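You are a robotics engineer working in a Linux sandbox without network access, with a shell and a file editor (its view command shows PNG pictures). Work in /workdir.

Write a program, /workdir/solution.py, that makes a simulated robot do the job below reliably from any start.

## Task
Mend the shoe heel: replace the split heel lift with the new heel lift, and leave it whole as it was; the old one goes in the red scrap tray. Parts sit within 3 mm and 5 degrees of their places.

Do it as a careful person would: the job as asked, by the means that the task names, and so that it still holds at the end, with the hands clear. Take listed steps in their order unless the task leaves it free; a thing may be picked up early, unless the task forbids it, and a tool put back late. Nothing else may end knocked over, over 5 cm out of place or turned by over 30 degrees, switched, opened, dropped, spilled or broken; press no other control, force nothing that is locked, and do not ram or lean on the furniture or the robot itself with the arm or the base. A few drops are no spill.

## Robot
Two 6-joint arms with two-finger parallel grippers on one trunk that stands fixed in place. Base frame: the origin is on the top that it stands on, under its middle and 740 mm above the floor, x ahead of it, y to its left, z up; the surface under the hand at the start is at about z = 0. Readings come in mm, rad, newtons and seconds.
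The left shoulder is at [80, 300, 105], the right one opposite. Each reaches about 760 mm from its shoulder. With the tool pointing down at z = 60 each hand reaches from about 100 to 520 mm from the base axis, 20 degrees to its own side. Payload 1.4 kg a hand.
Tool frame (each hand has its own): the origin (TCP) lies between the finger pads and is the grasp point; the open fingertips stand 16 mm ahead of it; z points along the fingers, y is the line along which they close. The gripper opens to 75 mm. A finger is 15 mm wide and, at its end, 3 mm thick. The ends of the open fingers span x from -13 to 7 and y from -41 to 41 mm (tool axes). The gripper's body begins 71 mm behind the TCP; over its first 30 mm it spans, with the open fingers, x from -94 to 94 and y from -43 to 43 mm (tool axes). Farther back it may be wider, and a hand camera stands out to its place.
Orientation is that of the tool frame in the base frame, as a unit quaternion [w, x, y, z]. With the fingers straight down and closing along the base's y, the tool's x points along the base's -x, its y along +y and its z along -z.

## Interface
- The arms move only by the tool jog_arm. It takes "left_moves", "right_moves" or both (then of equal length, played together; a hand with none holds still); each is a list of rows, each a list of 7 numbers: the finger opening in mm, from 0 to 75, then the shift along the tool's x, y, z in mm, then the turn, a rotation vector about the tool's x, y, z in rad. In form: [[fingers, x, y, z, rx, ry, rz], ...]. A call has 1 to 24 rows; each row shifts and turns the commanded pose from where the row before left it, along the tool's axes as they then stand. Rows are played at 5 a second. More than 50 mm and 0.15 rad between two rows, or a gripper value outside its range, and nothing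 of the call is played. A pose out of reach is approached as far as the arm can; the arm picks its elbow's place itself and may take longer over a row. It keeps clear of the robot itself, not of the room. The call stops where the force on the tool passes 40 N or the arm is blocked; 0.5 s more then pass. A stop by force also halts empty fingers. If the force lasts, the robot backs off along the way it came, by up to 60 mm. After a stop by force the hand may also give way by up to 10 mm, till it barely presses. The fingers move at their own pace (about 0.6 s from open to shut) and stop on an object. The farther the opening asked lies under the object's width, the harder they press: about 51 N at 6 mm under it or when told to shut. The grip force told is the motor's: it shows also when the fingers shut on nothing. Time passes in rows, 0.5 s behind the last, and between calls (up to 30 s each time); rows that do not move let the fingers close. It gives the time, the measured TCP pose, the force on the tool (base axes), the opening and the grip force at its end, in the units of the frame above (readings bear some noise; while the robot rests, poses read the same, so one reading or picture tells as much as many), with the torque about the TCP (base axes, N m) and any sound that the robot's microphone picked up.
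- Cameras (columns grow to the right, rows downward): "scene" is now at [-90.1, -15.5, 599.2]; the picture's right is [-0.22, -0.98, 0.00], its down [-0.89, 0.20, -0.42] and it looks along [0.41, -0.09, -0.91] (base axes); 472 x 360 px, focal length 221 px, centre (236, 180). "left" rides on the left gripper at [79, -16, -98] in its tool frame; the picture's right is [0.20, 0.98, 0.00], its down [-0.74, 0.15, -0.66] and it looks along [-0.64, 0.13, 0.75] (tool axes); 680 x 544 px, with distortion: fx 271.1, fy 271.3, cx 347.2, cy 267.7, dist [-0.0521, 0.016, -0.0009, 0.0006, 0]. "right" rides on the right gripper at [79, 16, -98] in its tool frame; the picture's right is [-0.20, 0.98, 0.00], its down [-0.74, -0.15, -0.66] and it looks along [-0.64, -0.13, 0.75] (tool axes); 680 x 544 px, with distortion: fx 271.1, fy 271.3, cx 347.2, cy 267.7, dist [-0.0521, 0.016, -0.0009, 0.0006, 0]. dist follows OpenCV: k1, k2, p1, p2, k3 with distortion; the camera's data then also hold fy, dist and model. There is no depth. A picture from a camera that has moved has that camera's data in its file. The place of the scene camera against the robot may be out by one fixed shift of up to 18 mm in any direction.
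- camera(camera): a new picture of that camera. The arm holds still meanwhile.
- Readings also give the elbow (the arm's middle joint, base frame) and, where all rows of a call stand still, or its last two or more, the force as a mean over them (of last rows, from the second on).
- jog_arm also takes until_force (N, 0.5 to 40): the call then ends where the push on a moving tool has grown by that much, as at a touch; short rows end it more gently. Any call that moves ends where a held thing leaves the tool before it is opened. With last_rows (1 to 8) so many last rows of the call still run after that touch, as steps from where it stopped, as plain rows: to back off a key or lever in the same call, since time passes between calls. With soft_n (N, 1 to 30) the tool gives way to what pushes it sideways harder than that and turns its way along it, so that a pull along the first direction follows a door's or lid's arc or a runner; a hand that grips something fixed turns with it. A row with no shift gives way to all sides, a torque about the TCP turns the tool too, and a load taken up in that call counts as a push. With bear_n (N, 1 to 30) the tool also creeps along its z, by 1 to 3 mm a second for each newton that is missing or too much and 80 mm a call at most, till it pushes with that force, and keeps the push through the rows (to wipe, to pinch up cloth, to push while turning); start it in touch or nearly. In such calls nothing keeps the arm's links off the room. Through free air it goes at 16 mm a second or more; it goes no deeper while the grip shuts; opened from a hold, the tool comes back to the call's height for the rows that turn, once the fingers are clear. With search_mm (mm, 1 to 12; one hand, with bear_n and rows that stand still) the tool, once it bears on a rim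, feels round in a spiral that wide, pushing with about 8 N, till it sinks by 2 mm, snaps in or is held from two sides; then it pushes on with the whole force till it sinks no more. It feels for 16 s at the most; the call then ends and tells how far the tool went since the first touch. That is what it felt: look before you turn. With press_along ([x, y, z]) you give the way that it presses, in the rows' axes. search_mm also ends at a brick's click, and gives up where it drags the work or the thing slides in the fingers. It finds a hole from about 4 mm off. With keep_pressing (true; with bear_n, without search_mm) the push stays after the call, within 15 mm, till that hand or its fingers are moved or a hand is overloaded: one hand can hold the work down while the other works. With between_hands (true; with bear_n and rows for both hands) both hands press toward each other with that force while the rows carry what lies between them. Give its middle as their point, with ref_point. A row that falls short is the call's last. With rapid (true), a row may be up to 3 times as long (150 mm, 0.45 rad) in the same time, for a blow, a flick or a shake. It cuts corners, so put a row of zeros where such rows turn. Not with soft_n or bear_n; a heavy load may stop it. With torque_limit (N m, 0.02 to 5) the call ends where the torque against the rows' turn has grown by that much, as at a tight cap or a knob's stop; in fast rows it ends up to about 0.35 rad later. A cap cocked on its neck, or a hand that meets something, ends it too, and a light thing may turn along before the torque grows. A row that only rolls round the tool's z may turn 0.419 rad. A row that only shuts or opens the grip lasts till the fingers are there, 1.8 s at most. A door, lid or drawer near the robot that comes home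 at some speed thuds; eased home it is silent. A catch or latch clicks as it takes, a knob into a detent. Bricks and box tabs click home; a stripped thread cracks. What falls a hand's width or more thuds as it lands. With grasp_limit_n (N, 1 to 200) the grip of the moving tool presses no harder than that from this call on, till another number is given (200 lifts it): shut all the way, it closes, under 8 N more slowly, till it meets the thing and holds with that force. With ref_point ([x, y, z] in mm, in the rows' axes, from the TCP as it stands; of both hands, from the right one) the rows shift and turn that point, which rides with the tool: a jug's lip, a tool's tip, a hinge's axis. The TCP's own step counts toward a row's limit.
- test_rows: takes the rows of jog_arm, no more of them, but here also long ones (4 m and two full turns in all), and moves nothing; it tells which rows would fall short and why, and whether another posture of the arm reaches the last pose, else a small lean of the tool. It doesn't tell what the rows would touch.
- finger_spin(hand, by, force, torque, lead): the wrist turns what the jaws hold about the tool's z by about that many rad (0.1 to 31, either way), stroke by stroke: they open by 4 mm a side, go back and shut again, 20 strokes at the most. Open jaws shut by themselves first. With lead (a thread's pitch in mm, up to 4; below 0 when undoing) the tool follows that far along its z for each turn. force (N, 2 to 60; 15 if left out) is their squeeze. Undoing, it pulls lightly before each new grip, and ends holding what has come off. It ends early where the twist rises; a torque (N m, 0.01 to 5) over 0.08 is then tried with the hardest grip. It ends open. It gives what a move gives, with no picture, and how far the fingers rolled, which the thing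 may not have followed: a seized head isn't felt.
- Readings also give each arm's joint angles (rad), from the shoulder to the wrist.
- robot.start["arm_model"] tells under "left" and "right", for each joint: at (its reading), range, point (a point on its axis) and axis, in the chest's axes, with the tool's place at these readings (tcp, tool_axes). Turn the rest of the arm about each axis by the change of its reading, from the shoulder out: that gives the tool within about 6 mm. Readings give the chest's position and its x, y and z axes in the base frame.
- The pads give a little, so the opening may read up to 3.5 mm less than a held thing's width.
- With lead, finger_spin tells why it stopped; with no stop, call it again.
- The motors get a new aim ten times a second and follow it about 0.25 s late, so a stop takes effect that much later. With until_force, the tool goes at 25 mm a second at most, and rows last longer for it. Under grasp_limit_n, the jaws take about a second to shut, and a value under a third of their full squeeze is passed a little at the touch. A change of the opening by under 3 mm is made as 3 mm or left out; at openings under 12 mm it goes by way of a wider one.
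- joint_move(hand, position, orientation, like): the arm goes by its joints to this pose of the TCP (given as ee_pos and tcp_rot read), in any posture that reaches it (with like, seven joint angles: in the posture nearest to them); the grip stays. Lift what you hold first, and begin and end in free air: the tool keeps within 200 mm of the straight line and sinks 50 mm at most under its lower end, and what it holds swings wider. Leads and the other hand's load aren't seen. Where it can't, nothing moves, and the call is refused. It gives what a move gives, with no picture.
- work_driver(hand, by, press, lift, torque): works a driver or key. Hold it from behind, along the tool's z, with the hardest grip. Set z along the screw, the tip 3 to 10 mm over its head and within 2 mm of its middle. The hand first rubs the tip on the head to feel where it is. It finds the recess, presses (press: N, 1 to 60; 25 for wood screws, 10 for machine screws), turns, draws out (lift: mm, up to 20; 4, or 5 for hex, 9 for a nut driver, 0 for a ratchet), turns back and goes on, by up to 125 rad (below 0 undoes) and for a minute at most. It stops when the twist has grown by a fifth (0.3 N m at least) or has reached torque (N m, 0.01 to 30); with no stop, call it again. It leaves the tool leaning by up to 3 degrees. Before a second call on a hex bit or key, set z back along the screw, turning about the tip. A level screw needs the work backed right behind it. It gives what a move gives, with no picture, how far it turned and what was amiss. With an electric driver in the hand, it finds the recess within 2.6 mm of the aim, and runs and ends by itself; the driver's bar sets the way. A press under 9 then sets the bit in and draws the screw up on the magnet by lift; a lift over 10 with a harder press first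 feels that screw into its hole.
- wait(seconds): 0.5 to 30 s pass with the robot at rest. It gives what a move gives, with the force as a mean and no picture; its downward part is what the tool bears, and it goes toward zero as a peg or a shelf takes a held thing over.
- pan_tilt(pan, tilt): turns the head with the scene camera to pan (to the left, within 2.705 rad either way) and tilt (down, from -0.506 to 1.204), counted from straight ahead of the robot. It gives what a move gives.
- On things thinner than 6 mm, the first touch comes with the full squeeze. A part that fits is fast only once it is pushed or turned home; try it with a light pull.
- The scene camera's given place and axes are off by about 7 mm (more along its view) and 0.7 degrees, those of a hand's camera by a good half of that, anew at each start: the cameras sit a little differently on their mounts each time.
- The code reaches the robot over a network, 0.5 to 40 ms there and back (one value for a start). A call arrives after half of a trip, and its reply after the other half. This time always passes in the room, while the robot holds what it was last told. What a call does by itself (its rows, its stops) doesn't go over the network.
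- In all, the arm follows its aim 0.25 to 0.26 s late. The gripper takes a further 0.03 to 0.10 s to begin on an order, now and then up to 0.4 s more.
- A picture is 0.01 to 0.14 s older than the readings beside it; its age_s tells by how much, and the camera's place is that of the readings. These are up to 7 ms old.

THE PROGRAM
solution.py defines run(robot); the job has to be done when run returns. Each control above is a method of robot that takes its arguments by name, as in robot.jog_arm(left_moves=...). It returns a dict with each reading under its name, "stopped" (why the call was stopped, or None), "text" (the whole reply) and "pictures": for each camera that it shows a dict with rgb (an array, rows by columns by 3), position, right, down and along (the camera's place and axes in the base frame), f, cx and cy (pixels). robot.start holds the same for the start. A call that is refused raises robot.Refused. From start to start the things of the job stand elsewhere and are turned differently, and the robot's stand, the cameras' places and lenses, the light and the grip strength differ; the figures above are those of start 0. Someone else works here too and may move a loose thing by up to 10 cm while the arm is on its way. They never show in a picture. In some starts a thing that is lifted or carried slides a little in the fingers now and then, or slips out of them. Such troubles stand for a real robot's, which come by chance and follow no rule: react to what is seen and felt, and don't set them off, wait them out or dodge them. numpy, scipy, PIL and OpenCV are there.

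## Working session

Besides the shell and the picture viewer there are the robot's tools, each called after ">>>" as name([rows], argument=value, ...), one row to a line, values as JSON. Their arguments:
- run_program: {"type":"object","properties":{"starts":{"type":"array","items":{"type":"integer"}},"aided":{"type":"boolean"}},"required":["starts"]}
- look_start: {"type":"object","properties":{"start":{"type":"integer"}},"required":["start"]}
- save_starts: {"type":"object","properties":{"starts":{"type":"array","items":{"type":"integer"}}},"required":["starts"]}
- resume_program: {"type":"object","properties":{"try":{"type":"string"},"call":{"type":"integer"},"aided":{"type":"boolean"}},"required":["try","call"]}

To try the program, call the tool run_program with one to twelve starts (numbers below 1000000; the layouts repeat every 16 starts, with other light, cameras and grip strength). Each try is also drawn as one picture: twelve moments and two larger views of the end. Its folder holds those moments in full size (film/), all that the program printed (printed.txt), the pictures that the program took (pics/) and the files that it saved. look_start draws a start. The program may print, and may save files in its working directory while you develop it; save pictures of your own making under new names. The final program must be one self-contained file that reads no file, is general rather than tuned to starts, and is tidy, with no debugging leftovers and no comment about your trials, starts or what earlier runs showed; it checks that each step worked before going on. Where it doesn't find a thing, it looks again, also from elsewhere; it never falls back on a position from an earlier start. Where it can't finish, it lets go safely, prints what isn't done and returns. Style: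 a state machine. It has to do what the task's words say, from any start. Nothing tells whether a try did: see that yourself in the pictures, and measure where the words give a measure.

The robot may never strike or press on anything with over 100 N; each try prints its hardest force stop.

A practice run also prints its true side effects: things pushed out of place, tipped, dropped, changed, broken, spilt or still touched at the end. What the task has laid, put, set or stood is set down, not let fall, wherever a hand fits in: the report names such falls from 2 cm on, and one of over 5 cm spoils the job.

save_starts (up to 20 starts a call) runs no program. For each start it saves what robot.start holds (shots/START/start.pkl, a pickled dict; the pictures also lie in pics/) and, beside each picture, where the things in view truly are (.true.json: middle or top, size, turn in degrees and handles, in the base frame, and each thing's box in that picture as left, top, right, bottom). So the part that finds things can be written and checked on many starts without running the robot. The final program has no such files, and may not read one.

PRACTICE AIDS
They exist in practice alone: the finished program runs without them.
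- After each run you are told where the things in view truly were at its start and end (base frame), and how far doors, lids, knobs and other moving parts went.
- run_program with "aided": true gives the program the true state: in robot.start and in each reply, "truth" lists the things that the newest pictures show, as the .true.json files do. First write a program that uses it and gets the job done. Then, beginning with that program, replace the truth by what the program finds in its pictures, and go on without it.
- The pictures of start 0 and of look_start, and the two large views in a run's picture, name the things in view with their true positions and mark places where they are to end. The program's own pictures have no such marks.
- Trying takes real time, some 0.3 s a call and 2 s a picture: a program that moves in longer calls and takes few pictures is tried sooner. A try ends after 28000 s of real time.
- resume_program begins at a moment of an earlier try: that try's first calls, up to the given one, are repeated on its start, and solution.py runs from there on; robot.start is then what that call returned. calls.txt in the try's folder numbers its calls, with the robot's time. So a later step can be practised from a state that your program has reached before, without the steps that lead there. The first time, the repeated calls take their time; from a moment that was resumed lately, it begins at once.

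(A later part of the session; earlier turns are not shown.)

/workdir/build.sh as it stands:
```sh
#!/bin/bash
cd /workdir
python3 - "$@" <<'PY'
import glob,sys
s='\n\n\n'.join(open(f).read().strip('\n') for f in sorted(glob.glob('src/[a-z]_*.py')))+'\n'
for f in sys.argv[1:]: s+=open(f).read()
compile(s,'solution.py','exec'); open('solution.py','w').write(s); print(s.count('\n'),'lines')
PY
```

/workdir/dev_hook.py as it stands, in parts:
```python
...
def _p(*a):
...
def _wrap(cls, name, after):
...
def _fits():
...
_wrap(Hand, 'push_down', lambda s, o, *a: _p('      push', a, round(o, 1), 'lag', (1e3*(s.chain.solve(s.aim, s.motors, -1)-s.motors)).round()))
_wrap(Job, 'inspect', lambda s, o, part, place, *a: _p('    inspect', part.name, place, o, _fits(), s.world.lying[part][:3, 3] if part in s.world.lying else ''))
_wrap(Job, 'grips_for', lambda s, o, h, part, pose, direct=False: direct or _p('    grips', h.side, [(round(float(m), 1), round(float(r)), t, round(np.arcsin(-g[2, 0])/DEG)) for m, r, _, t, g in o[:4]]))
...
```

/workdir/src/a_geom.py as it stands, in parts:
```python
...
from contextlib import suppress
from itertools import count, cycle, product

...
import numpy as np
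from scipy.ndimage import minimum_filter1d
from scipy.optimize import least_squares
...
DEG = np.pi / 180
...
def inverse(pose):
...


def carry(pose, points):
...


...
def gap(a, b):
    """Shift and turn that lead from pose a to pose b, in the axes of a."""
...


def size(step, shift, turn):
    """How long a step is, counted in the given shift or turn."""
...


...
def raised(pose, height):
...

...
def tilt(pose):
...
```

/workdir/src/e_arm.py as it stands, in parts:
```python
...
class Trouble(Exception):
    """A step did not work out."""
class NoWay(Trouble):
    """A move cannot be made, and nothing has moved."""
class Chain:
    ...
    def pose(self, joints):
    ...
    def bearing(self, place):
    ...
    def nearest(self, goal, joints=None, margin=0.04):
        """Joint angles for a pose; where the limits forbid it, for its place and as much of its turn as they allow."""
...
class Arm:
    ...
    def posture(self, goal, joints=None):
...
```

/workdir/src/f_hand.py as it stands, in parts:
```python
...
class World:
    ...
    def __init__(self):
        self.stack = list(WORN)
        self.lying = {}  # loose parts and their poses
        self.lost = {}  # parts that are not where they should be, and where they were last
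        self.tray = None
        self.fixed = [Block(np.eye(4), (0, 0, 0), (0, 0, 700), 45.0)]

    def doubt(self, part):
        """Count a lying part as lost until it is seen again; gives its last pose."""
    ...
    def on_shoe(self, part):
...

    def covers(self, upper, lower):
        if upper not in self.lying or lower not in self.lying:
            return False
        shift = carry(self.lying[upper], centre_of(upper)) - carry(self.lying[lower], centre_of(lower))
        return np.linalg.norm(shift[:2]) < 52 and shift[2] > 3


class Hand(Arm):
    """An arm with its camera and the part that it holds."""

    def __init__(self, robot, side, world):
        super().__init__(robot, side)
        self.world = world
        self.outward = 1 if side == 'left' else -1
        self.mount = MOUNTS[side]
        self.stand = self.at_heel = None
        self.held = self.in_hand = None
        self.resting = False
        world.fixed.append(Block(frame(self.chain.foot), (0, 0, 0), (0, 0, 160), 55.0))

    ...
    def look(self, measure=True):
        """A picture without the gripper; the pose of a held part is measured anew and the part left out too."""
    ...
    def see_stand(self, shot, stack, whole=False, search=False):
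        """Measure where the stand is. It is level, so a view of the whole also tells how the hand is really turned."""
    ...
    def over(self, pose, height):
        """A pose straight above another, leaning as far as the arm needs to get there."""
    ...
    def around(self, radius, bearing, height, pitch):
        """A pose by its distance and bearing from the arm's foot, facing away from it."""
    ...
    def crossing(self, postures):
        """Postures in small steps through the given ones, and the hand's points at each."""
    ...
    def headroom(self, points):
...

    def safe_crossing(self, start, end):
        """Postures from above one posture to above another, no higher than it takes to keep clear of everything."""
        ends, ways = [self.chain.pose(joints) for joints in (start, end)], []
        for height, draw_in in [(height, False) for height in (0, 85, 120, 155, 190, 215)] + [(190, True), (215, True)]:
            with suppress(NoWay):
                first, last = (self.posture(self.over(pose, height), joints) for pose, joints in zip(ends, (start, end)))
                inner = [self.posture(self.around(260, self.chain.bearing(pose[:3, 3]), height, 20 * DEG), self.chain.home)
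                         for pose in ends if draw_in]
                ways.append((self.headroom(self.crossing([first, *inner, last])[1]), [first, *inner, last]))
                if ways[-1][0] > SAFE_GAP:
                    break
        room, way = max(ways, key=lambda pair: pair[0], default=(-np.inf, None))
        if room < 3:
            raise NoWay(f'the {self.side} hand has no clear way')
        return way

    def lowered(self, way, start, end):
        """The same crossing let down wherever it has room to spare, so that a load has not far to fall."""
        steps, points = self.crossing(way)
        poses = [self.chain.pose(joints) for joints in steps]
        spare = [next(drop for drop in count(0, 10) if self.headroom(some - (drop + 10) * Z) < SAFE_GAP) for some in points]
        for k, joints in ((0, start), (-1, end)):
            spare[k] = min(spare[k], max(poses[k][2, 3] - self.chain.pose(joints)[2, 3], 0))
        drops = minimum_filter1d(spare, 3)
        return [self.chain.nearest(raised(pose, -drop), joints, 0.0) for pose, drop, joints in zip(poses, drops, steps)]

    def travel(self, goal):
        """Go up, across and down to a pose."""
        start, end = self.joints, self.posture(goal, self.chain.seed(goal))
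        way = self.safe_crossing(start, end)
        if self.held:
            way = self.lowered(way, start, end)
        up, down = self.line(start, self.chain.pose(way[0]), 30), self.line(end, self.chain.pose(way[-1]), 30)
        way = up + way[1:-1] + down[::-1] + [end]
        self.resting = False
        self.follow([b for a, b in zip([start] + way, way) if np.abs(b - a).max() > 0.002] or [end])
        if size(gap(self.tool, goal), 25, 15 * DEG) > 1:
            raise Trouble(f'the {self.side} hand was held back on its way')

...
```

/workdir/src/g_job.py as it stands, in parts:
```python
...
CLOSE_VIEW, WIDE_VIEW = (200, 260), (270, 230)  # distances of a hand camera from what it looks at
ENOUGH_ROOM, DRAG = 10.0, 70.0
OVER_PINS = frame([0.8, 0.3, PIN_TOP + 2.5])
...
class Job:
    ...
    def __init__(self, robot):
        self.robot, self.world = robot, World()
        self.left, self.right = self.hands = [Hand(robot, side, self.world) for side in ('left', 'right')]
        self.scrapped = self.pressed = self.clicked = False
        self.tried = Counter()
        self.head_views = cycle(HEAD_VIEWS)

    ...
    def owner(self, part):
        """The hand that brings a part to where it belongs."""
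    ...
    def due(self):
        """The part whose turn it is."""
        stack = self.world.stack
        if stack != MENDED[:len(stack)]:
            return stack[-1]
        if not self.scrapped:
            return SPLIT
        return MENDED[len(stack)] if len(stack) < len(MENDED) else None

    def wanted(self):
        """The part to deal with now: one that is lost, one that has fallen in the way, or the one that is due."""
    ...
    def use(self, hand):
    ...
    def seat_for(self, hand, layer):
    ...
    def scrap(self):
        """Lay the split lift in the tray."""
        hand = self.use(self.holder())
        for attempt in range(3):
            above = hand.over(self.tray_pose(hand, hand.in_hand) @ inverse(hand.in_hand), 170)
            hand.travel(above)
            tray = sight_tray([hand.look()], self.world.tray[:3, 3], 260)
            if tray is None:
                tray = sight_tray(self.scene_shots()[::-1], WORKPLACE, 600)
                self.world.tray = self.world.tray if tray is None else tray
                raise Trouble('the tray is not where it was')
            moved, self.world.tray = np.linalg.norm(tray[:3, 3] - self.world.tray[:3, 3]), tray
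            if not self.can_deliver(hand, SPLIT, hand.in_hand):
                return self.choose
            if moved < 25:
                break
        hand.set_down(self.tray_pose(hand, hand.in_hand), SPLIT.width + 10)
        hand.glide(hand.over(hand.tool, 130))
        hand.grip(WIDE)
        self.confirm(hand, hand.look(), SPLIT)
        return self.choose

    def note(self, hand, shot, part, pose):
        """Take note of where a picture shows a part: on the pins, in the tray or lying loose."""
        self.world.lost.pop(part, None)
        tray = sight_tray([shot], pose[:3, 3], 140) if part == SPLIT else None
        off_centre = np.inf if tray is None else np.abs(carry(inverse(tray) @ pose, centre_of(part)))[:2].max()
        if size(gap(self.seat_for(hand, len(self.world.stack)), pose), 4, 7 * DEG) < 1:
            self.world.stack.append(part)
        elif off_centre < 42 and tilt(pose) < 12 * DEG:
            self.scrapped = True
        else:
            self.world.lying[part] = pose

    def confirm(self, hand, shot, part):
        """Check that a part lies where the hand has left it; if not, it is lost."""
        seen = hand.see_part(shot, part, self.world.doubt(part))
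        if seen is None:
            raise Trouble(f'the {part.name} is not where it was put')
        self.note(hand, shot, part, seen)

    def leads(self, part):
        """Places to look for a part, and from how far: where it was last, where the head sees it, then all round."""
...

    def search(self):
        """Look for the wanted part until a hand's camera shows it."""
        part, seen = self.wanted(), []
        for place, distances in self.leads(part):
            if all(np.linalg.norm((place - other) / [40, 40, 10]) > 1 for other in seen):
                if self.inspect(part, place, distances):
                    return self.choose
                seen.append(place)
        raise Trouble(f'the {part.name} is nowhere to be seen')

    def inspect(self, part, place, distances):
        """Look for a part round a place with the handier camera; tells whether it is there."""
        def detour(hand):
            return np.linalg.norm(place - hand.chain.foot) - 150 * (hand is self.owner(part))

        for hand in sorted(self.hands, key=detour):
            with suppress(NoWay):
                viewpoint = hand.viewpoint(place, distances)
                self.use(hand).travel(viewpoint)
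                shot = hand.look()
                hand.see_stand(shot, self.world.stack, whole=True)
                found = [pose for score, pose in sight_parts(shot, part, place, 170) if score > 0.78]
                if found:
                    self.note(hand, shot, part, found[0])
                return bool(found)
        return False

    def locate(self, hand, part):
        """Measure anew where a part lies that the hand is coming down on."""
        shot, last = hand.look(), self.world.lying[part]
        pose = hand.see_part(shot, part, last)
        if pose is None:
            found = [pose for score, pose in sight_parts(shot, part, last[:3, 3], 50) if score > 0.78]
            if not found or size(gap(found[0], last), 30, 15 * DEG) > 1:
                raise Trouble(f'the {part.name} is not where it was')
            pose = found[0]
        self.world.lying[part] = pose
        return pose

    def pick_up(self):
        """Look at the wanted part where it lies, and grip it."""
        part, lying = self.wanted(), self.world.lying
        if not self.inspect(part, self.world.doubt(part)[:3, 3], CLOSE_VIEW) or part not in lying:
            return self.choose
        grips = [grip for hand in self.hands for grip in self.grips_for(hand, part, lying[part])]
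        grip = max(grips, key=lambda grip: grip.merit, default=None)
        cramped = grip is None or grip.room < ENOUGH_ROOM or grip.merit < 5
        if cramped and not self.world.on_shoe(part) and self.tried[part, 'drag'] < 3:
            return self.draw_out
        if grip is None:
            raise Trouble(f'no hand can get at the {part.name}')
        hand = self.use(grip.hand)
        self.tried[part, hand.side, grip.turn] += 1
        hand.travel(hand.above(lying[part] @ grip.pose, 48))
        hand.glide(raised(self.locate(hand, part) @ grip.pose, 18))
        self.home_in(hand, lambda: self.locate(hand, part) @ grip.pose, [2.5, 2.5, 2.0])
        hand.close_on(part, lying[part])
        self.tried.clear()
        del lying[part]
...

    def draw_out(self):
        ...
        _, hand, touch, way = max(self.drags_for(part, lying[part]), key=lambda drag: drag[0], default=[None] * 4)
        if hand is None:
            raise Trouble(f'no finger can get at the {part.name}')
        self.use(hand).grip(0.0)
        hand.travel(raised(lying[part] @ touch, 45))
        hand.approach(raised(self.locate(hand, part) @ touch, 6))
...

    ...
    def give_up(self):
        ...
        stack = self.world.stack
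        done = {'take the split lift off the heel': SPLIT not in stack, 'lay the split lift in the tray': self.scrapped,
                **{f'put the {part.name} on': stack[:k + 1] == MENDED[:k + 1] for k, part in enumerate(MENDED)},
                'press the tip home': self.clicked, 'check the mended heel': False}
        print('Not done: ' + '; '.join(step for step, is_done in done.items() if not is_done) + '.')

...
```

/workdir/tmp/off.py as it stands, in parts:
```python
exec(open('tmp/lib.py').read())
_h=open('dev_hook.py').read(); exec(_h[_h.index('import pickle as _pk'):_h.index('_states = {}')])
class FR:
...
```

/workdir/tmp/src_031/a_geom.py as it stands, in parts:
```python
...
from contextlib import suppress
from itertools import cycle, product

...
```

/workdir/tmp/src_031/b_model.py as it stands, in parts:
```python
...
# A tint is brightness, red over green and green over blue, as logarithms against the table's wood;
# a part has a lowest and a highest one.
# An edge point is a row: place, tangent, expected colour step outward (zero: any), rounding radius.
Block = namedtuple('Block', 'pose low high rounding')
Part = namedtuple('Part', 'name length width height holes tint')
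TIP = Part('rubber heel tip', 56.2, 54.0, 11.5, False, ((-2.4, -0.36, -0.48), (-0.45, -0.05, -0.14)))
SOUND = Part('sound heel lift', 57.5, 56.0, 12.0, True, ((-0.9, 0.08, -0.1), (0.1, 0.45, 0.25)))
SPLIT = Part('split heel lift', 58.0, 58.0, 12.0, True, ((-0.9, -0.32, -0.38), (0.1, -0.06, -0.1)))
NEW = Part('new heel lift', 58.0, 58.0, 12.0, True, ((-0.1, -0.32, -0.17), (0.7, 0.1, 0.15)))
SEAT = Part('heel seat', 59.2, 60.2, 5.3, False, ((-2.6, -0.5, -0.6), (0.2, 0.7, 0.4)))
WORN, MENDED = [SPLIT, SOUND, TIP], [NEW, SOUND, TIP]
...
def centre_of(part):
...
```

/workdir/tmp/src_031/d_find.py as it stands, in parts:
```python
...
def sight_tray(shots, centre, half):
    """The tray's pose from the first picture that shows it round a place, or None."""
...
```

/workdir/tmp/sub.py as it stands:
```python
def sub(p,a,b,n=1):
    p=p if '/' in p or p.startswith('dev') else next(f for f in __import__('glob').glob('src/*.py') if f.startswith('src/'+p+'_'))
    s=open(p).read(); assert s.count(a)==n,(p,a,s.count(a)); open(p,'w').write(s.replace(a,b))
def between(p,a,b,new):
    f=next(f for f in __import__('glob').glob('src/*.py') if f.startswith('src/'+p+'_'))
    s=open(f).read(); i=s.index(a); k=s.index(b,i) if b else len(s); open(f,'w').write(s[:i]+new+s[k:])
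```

```bash
cd /workdir && cp -r src tmp/src_031b && cat > tmp/t.py <<'EOF'
exec(open('tmp/sub.py').read())
sub('a','from itertools import count, cycle, product','from itertools import cycle, product')
sub('a','from scipy.ndimage import minimum_filter1d','from scipy.ndimage import minimum_filter1d, uniform_filter1d')
between('f','    def safe_crossing','    def travel','''    def safe_crossing(self, start, end):
        """Postures from above one posture to above another, no higher than it takes to keep clear of everything."""
        ends, ways = [(self.chain.pose(joints), joints) for joints in (start, end)], []
        for height, draw_in in [(height, False) for height in (0, 85, 120, 155, 190, 215)] + [(190, True), (215, True)]:
            with suppress(NoWay):
                first, last = (self.posture(self.over(pose, height), joints) for pose, joints in ends)
                inner = [self.around(260, self.chain.bearing(pose[:3, 3]), height, 20 * DEG) for pose, _ in ends]
                way = [first, *(self.posture(pose, self.chain.home) for pose in inner if draw_in), last]
                ways.append((self.headroom(self.crossing(way)[1]), way))
                if ways[-1][0] > SAFE_GAP:
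                    break
        room, way = max(ways, key=lambda pair: pair[0], default=(-np.inf, None))
        if room < 3:
            raise NoWay(f'the {self.side} hand has no clear way')
        return way

    def lowered(self, way, start, end):
        """The same crossing let down wherever it has room to spare, so that a load has not far to fall."""
        steps, points = self.crossing(way)
        poses, spare = [self.chain.pose(joints) for joints in steps], np.zeros(len(steps))
        for _ in range(8):
            spare += [max(self.headroom(some - drop * Z) - SAFE_GAP, 0) for some, drop in zip(points, spare)]
        for k, joints in ((0, start), (-1, end)):
            spare[k] = min(spare[k], max(poses[k][2, 3] - self.chain.pose(joints)[2, 3], 0))
        drops = uniform_filter1d(minimum_filter1d(spare, 3), 3)
        return [self.chain.nearest(raised(pose, -drop), joints, 0.0) for pose, drop, joints in zip(poses, drops, steps)]

''')
EOF
python3 - < tmp/t.py; ls runs | tail -5; ls runs/030*; cat lg.sh; awk 'length>120{print FILENAME": "FNR}' src/*.py
```

```text
031_start101
031_start105
031_start96
031_start97
031_start98
runs/030_start50:
calls.txt
film
film.png
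log.txt
pics
printed.txt
solution.py
states.pkl

runs/030_start53:
calls.txt
film
film.png
log.txt
pics
printed.txt
solution.py
states.pkl

runs/030_start54:
calls.txt
film
film.png
log.txt
pics
printed.txt
solution.py
states.pkl

runs/030_start55:
calls.txt
film
film.png
log.txt
pics
printed.txt
solution.py
states.pkl

runs/030_start56:
calls.txt
film
film.png
log.txt
pics
printed.txt
solution.py
states.pkl

runs/030_start58:
calls.txt
film
film.png
log.txt
pics
printed.txt
solution.py
states.pkl

runs/030_start59:
calls.txt
film
film.png
log.txt
pics
printed.txt
solution.py
states.pkl

runs/030_start60:
calls.txt
film
film.png
log.txt
pics
printed.txt
solution.py
states.pkl

runs/030_start61:
calls.txt
film
film.png
log.txt
pics
printed.txt
solution.py
states.pkl

runs/030_start66:
calls.txt
film
film.png
log.txt
pics
printed.txt
solution.py
states.pkl

runs/030_start67:
calls.txt
film
film.png
log.txt
pics
printed.txt
solution.py
states.pkl

runs/030_start76:
calls.txt
film
film.png
log.txt
pics
printed.txt
solution.py
states.pkl
#!/bin/bash
# lg.sh run from to
f=runs/$1/log.txt
sed -E -e 's/"[a-z]* joints allow[^]]*\],? ?//' -e "s/'stops so far': [^}]+//" -e 's/\{\}//' -e 's/([0-9]\.[0-9]{2})[0-9]{5,}/\1/g' -e 's/jog_arm //' $f | grep -v 'camera [a-z]* *$' | awk -v a=$2 -v b=$3 '{ if (match($0,/#[0-9]+/)) n=substr($0,RSTART+1,RLENGTH-1)+0; if (n>=a && n<=b) print }' | cut -c1-200
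```

```bash
cd /workdir && grep -h "inspect" runs/02[78]*/log.txt runs/030*/log.txt | grep True | python3 -c "
import sys,re,collections
d=collections.defaultdict(list)
for l in sys.stdin:
    n=l.split()[1]; s=[float(x) for x in re.findall(r'(\d\.\d\d)/',l)]
    if s: d[n].append(max(s))
for n,v in d.items(): print(n,len(v),sorted(v)[:12])
"; grep -h "   !!" runs/02[78]*/log.txt runs/030*/log.txt | sed -E 's/ [01]\.[0-9]+\/[0-9]+//g' | sort | uniq -c | sort -rn
```

```text
new 77 [0.86, 0.9, 0.9, 0.91, 0.91, 0.92, 0.92, 0.92, 0.92, 0.93, 0.93, 0.93]
sound 65 [0.79, 0.79, 0.8, 0.8, 0.8, 0.81, 0.81, 0.81, 0.81, 0.81, 0.81, 0.82]
rubber 38 [0.97, 0.97, 0.97, 0.97, 0.97, 0.97, 0.97, 0.98, 0.98, 0.98, 0.98, 0.98]
split 1 [0.98]
      4    !! Trouble('the rubber heel tip slipped out of the fingers') 
      3    !! Trouble('the new heel lift slipped out of the fingers') 
      2    !! Trouble('the sound heel lift slipped out of the fingers') 
      2    !! Trouble('the sound heel lift is nowhere to be seen') 
      2    !! Trouble('the new heel lift is not where it was')
      1    !! Trouble('the split heel lift slipped out of the fingers') 
      1    !! Trouble('the sound heel lift is not where it was') 
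      1    !! Trouble('the sound heel lift is not where it was')
      1    !! Trouble('the rubber heel tip missed the pins') 
      1    !! Trouble('the new heel lift missed the pins') 
      1    !! Trouble('the left hand met something') 
      1    !! Trouble('the hand does not get close enough') 
      1    !! Trouble('the fingers did not close on the split heel lift') 
```

```bash
cd /workdir && grep "inspect" runs/02[78]*/log.txt runs/030*/log.txt | grep True | python3 -c "
import sys,re,collections
d=collections.defaultdict(list)
for l in sys.stdin:
    s=[float(x) for x in re.findall(r'(\d\.\d\d)/',l)]
    if s and max(s)<0.93: d[l.split('/')[1],l.split()[2]].append(max(s))
for n,v in d.items(): print(n,len(v),sorted(v)[:30])
"
```

```text
('027_start16', 'sound') 3 [0.9, 0.9, 0.9]
('027_start17', 'new') 1 [0.92]
('027_start17', 'sound') 1 [0.87]
('027_start18', 'new') 1 [0.92]
('027_start18', 'sound') 1 [0.88]
('027_start21', 'sound') 1 [0.89]
('027_start22', 'new') 1 [0.91]
('027_start22', 'sound') 1 [0.85]
('027_start23', 'sound') 1 [0.9]
('027_start25', 'sound') 1 [0.89]
('027_start26', 'new') 1 [0.91]
('027_start26', 'sound') 1 [0.86]
('027_start27', 'sound') 1 [0.88]
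('027_start28', 'sound') 1 [0.92]
('027_start30', 'sound') 1 [0.9]
('027_start31', 'new') 1 [0.9]
('027_start31', 'sound') 1 [0.86]
('028_start32', 'sound') 1 [0.92]
('028_start33', 'sound') 1 [0.91]
('028_start35', 'sound') 2 [0.9, 0.91]
('028_start36', 'sound') 1 [0.92]
('028_start37', 'new') 1 [0.86]
('028_start37', 'sound') 1 [0.87]
('028_start39', 'sound') 1 [0.92]
('028_start40', 'new') 1 [0.9]
('028_start40', 'sound') 1 [0.84]
('028_start41', 'sound') 1 [0.89]
('028_start44', 'sound') 1 [0.91]
('028_start45', 'sound') 1 [0.88]
('028_start46', 'sound') 1 [0.89]
('028_start47', 'new') 1 [0.92]
('030_start50', 'new') 1 [0.92]
('030_start50', 'sound') 2 [0.91, 0.91]
('030_start53', 'sound') 1 [0.9]
('030_start54', 'sound') 1 [0.88]
('030_start55', 'sound') 1 [0.85]
('030_start56', 'sound') 1 [0.92]
('030_start58', 'sound') 1 [0.9]
('030_start59', 'sound') 24 [0.79, 0.79, 0.8, 0.8, 0.8, 0.81, 0.81, 0.81, 0.81, 0.81, 0.81, 0.82, 0.83, 0.83, 0.83, 0.83, 0.83, 0.83, 0.83, 0.83, 0.83, 0.84, 0.84, 0.84]
('030_start60', 'sound') 1 [0.9]
('030_start66', 'sound') 1 [0.89]
('030_start76', 'sound') 1 [0.9]
```

```bash
cd /workdir && grep -E "inspect|^==|!!" runs/030_start59/log.txt | sed -E 's/ heel (lift|tip)//' | cut -c1-170 | awk 'NR<=14 || /True/ || /==/' | head -70
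```

```text
== survey rubber t=0 #0
== take_off rubber t=16.7 #10
   !! Trouble('the rubber slipped out of the fingers') 
== recover sound t=35.6 #22
== take_off sound t=39.3 #25
== park sound t=50.9 #36
== take_off split t=67.4 #45
== scrap split t=96.7 #67
== pick_up new t=114.5 #79
    inspect new [346.2 153.6  -0.4] True 0.97/81 0.40/82 0.30/57 0.36/69 [337.9 174.8   3.4]
== put_on new t=134.9 #93
== pick_up sound t=152.9 #108
    inspect sound [180.1 562.   10.5] False  
== search sound t=160.8 #111
    inspect sound [156.   53.9   0.6] True 0.83/82 0.75/49 0.60/86 0.76/52 [284.3 230.8   4.1]
== pick_up sound t=197.5 #134
== search sound t=202.8 #136
    inspect sound [158.6  58.8  -0.1] True 0.78/82 0.84/82 0.78/90 0.77/63 [291.2 222.4   0.2]
== pick_up sound t=239.7 #158
== search sound t=244.8 #160
    inspect sound [158.8  58.3  -0.1] True 0.81/83 0.75/94 0.77/63 0.83/85 [318.4 228.4  -0.9]
== pick_up sound t=285.7 #182
== search sound t=291.8 #184
    inspect sound [158.9  57.5  -0.1] True 0.78/81 0.77/81 0.79/90 0.77/63 [315.2 222.7  -5.4]
== pick_up sound t=327.7 #204
== search sound t=333.6 #206
    inspect sound [159.   58.1  -0.1] True 0.83/82 0.80/82 0.79/63 0.81/90 [293.2 225.4  -1.7]
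== pick_up sound t=369.8 #226
== search sound t=374.9 #228
    inspect sound [158.   57.1   0. ] True 0.79/83 0.79/94 0.78/58 0.61/82 [290.1 233.   -1.1]
== pick_up sound t=415.3 #250
== search sound t=421.4 #253
    inspect sound [158.5  56.4  -0. ] True 0.83/82 0.69/90 0.79/57 0.57/82 [284.4 223.4  -0.6]
== pick_up sound t=461.2 #275
== search sound t=466.3 #277
    inspect sound [158.4  56.   -0. ] True 0.83/82 0.70/86 0.84/49 0.67/81 [283.8 223.2  -1.1]
== pick_up sound t=506.5 #299
== search sound t=511.6 #301
    inspect sound [158.   55.4  -0. ] True 0.80/82 0.71/86 0.80/57 0.64/83 [282.5 234.9  -0.4]
== pick_up sound t=552.8 #323
== search sound t=558.1 #325
    inspect sound [158.4  55.    0. ] True 0.84/82 0.70/88 0.49/89 0.74/51 [283.9 223.6  -1.2]
== pick_up sound t=598.7 #347
== search sound t=604.0 #349
== recover sound t=710.4 #413
== search sound t=714.0 #416
== recover sound t=806.0 #472
== search sound t=809.7 #475
    inspect sound [152.8  51.2  -0.1] True 0.83/82 0.69/86 0.69/64 0.83/44 [282.2 221.6  -0.6]
== pick_up sound t=837.5 #490
== search sound t=842.8 #492
    inspect sound [159.  54.  -0.] True 0.83/82 0.70/86 0.83/54 0.17/81 [284.2 222.   -1.1]
== pick_up sound t=883.2 #514
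== search sound t=888.6 #516
    inspect sound [159.3  54.2  -0. ] True 0.81/83 0.68/94 0.79/49 0.65/84 [280.7 232.    0.1]
== pick_up sound t=930.5 #538
== search sound t=935.8 #540
    inspect sound [158.9  53.9   0. ] True 0.80/83 0.70/87 0.81/49 0.17/80 [282.4 231.9  -0.9]
== pick_up sound t=973.6 #562
== search sound t=979.2 #564
    inspect sound [158.4  54.4   0. ] True 0.81/82 0.69/89 0.78/55 0.62/84 [280.8 233.4   0. ]
== pick_up sound t=1016.0 #586
== search sound t=1021.1 #588
    inspect sound [158.5  54.2  -0. ] True 0.83/82 0.71/84 0.79/62 0.61/81 [283.1 220.6  -0.8]
== pick_up sound t=1057.9 #610
== search sound t=1063.2 #612
    inspect sound [159.2  54.4   0.3] True 0.82/82 0.70/86 0.73/55 0.17/80 [279.4 234.6   0.5]
== pick_up sound t=1105.7 #635
== search sound t=1110.9 #637
    inspect sound [158.7  54.1   0. ] True 0.83/82 0.69/90 0.80/55 0.16/80 [282.  220.7  -0.8]
```

```bash
cd /workdir && cat > tmp/t.py <<'EOF'
exec(open('tmp/sub.py').read())
sub('f','''    def covers(self, upper, lower):
        if upper not in self.lying or lower not in self.lying:
            return False
        shift = carry(self.lying[upper], centre_of(upper)) - carry(self.lying[lower], centre_of(lower))
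        return np.linalg.norm(shift[:2]) < 52 and shift[2] > 3
''','''    def covers(self, upper, lower):
        if upper not in self.lying or lower not in self.lying:
            return False
        shift = carry(self.lying[upper], centre_of(upper)) - carry(self.lying[lower], centre_of(lower))
        return np.linalg.norm(shift[:2]) < 52 and shift[2] > 3

    def taken(self, pose):
        """Whether a part is already known to lie at a pose."""
        return any(size(gap(other, pose), 7, 20 * DEG) < 1 for other in self.lying.values())

    def accept_scrap(self):
        """Count the split lift as scrapped if it lies flat in the tray; tells whether it does."""
        pose = self.lying.get(SPLIT)
        if pose is not None and tilt(pose) < 12 * DEG:
            self.scrapped = np.abs(carry(inverse(self.tray) @ pose, centre_of(SPLIT)))[:2].max() < 42
        if self.scrapped:
            del self.lying[SPLIT]
        return self.scrapped
''')
sub('f','''        self.tray = None
''','''        self.tray = None
        self.scrapped = False
''')
sub('g','self.scrapped = self.pressed = self.clicked = False','self.pressed = self.clicked = False')
sub('g','        if not self.scrapped:','        if not self.world.scrapped:')
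sub('g','''        self.confirm(hand, hand.look(), SPLIT)
        return self.choose
''','''        self.confirm(hand, hand.look(), SPLIT)
        if not self.world.accept_scrap():
            raise Trouble('the split lift does not lie flat in the tray')
        return self.choose
''')
between('g','    def note(','    def confirm','''    def note(self, hand, shot, part, pose):
        """Take note of where a picture shows a part, on the pins or lying loose, and of the tray if it is near."""
        world, tray = self.world, sight_tray([shot], pose[:3, 3], 200)
        world.lost.pop(part, None)
        if tray is not None and np.linalg.norm((tray - pose)[:2, 3]) < 90:
            world.tray = tray
        if size(gap(self.seat_for(hand, len(world.stack)), pose), 4, 7 * DEG) < 1:
            world.stack.append(part)
        else:
            world.lying[part] = pose

''')
between('g','    def search(','    def locate','''    def search(self):
        """Look for the wanted part until a hand's camera shows it."""
        part = self.wanted()
        if not self.track_down(part, self.leads(part)):
            raise Trouble(f'the {part.name} is nowhere to be seen')
        return self.choose

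    def track_down(self, part, leads):
        """Look at places, and closer at whatever resembles a part there; tells whether it was found."""
        seen = []
        for lead in leads:
            pending = [lead]
            while pending:
                place, distances = pending.pop(0)
                if any(np.linalg.norm((place - other) / [40, 40, 10]) < 1 for other in seen):
                    continue
                seen.append(place)
                hand, shot = self.inspect(part, place, distances)
                for score, pose in sight_parts(shot, part, place, 170) if hand else ():
                    centred = np.linalg.norm((pose[:3, 3] - place)[:2]) < 45
                    if score < part.clarity or self.world.taken(pose):
                        continue
                    if centred or score > 0.9:
                        self.note(hand, shot, part, pose)
                        return True
                    pending.append((pose[:3, 3], CLOSE_VIEW))
        return False

    def inspect(self, part, place, distances):
        """The handier hand that can see a place, and its picture."""
        def detour(hand):
            return np.linalg.norm(place - hand.chain.foot) - 150 * (hand is self.owner(part))

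        for hand in sorted(self.hands, key=detour):
            with suppress(NoWay):
                viewpoint = hand.viewpoint(place, distances)
                self.use(hand).travel(viewpoint)
                shot = hand.look()
                hand.see_stand(shot, self.world.stack, whole=True)
                return hand, shot
        return None, None

''')
sub('g','''            found = [pose for score, pose in sight_parts(shot, part, last[:3, 3], 50) if score > 0.78]''',
'''            found = [pose for score, pose in sight_parts(shot, part, last[:3, 3], 50) if score > part.clarity]''')
sub('g','''        if not self.inspect(part, self.world.doubt(part)[:3, 3], CLOSE_VIEW) or part not in lying:
''','''        if not self.track_down(part, [(self.world.doubt(part)[:3, 3], CLOSE_VIEW)]) or part not in lying:
''')
sub('g','''        if cramped and not self.world.on_shoe(part) and self.tried[part, 'drag'] < 3:
''','''        if cramped and part == SPLIT and self.world.accept_scrap():
            return self.choose
        if cramped and not self.world.on_shoe(part) and self.tried[part, 'drag'] < MOST_DRAGS:
''')
sub('g','''        if hand is None:
            raise Trouble(f'no finger can get at the {part.name}')
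''','''        if hand is None:
            self.tried[part, 'drag'] = MOST_DRAGS
            return self.choose
''')
sub('g','ENOUGH_ROOM, DRAG = 10.0, 70.0','ENOUGH_ROOM, DRAG, MOST_DRAGS = 10.0, 70.0, 3')
sub('g','''        done = {'take the split lift off the heel': SPLIT not in stack, 'lay the split lift in the tray': self.scrapped,
''','''        done = {'take the split lift off the heel': SPLIT not in stack,
                'lay the split lift in the tray': self.world.scrapped,
''')
sub('b',"""Part = namedtuple('Part', 'name length width height holes tint')
TIP = Part('rubber heel tip', 56.2, 54.0, 11.5, False, ((""","""Part = namedtuple('Part', 'name length width height holes clarity tint')
TIP = Part('rubber heel tip', 56.2, 54.0, 11.5, False, 0.85, ((""")
sub('b',"57.5, 56.0, 12.0, True, ((","57.5, 56.0, 12.0, True, 0.78, ((")
sub('b',"SPLIT = Part('split heel lift', 58.0, 58.0, 12.0, True, ((","SPLIT = Part('split heel lift', 58.0, 58.0, 12.0, True, 0.85, ((")
sub('b',"NEW = Part('new heel lift', 58.0, 58.0, 12.0, True, ((","NEW = Part('new heel lift', 58.0, 58.0, 12.0, True, 0.78, ((")
sub('b',"60.2, 5.3, False, ((","60.2, 5.3, False, 0.0, ((")
sub('b',"# a part has a lowest and a highest one.","# a part has a lowest and a highest one. Its clarity is the least score with which its outline shows.")
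sub('dev_hook.py',"""_wrap(Job, 'inspect', lambda s, o, part, place, *a: _p('    inspect', part.name, place, o, _fits(), s.world.lying[part][:3, 3] if part in s.world.lying else ''))""",
"""_wrap(Job, 'inspect', lambda s, o, part, place, *a: _p('    inspect', part.name, place, o[0] and o[0].side))
_wrap(Job, 'track_down', lambda s, o, part, *a: _p('    tracked', part.name, o, s.world.lying[part][:3, 3] if part in s.world.lying else ''))
_sp = sight_parts
def sight_parts(shot, part, *a):
    out = _sp(shot, part, *a); _p('      sighted', _fits(), [(round(float(s), 2), p[:3, 3].round().tolist(), round(tilt(p)/DEG)) for s, p in out]); return out""")
EOF
python3 - < tmp/t.py; awk 'length>120{print FILENAME": "FNR}' src/*.py; grep -n "scrapped" src/*.py; ./build.sh dev_hook.py; grep -h "inspect split" runs/031*/log.txt | grep True | cut -c1-200
```

```text
src/f_hand.py:16:        self.scrapped = False
src/f_hand.py:38:        """Count the split lift as scrapped if it lies flat in the tray; tells whether it does."""
src/f_hand.py:41:            self.scrapped = np.abs(carry(inverse(self.tray) @ pose, centre_of(SPLIT)))[:2].max() < 42
src/f_hand.py:42:        if self.scrapped:
src/f_hand.py:44:        return self.scrapped
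src/g_job.py:50:        if not self.world.scrapped:
src/g_job.py:488:                'lay the split lift in the tray': self.world.scrapped,
1723 lines
    inspect split heel lift [ 313.2 -292.5    0. ] True 0.99/88 
    inspect split heel lift [330.4 304.9   1. ] True 0.94/79 [324.2 323.8   4.5]
    inspect split heel lift [324.2 413.8   0. ] True 0.99/87 [268.8 556.4  -5.8]
    inspect split heel lift [358.8 556.4   0. ] True 0.46/85 0.47/85 0.84/42 0.65/44 [336.4 683.1   7.9]
    inspect split heel lift [246.4 683.1   0. ] True 0.72/74 0.79/79 0.78/80 0.56/81 [304.5 682.5  -2.1]
    inspect split heel lift [304.5 682.5  -2.1] True 0.70/78 0.78/82 0.73/74 0.79/82 [212.3 688.9   2.2]
    inspect split heel lift [206.8 597.3   0. ] True 0.98/87 0.79/60 0.78/54 0.80/91 [ 57.2 595.4  -0.3]
    inspect split heel lift [ 57.2 595.4  -0.3] True 0.80/78 0.85/67 0.79/52 0.74/68 [ 70.7 702.1  -2.8]
    inspect split heel lift [ 71.6 610.4  -0. ] True 0.58/93 0.75/57 0.79/88 0.80/51 [ 35.3 680.9   7.5]
    inspect split heel lift [ 35.3 680.9   0. ] True 0.79/82 0.68/91 0.81/90 0.63/90 [123.2 681.2  -1.1]
    inspect split heel lift [213.2 681.2   0. ] True 0.68/85 0.82/84 0.57/93 0.54/91 [178.7 683.5  -1.2]
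    inspect split heel lift [268.7 683.5   0. ] True 0.71/70 0.50/91 0.74/82 0.79/55 [194.6 787.   -1.2]
    inspect split heel lift [194.6 697.   -0. ] True 0.76/83 0.79/81 0.74/76 0.56/82 [283.7 678.5   3.1]
    inspect split heel lift [283.7 678.5   3.1] True 0.67/74 0.50/87 0.73/82 0.79/75 [229.  759.8  -5.7]
    inspect split heel lift [ 21.7 516.7   0. ] True 0.77/79 0.78/58 0.78/83 0.81/84 [-133.9  498.2    9.4]
    inspect split heel lift [-133.9  498.2    9.4] True 0.77/63 0.80/94 0.74/85 0.77/80 [-217.7  595.3    6.5]
    inspect split heel lift [-223.3  607.4   15.4] True 0.83/71 0.82/94 0.81/85 0.79/82 [-314.4  566.7   15.8]
```

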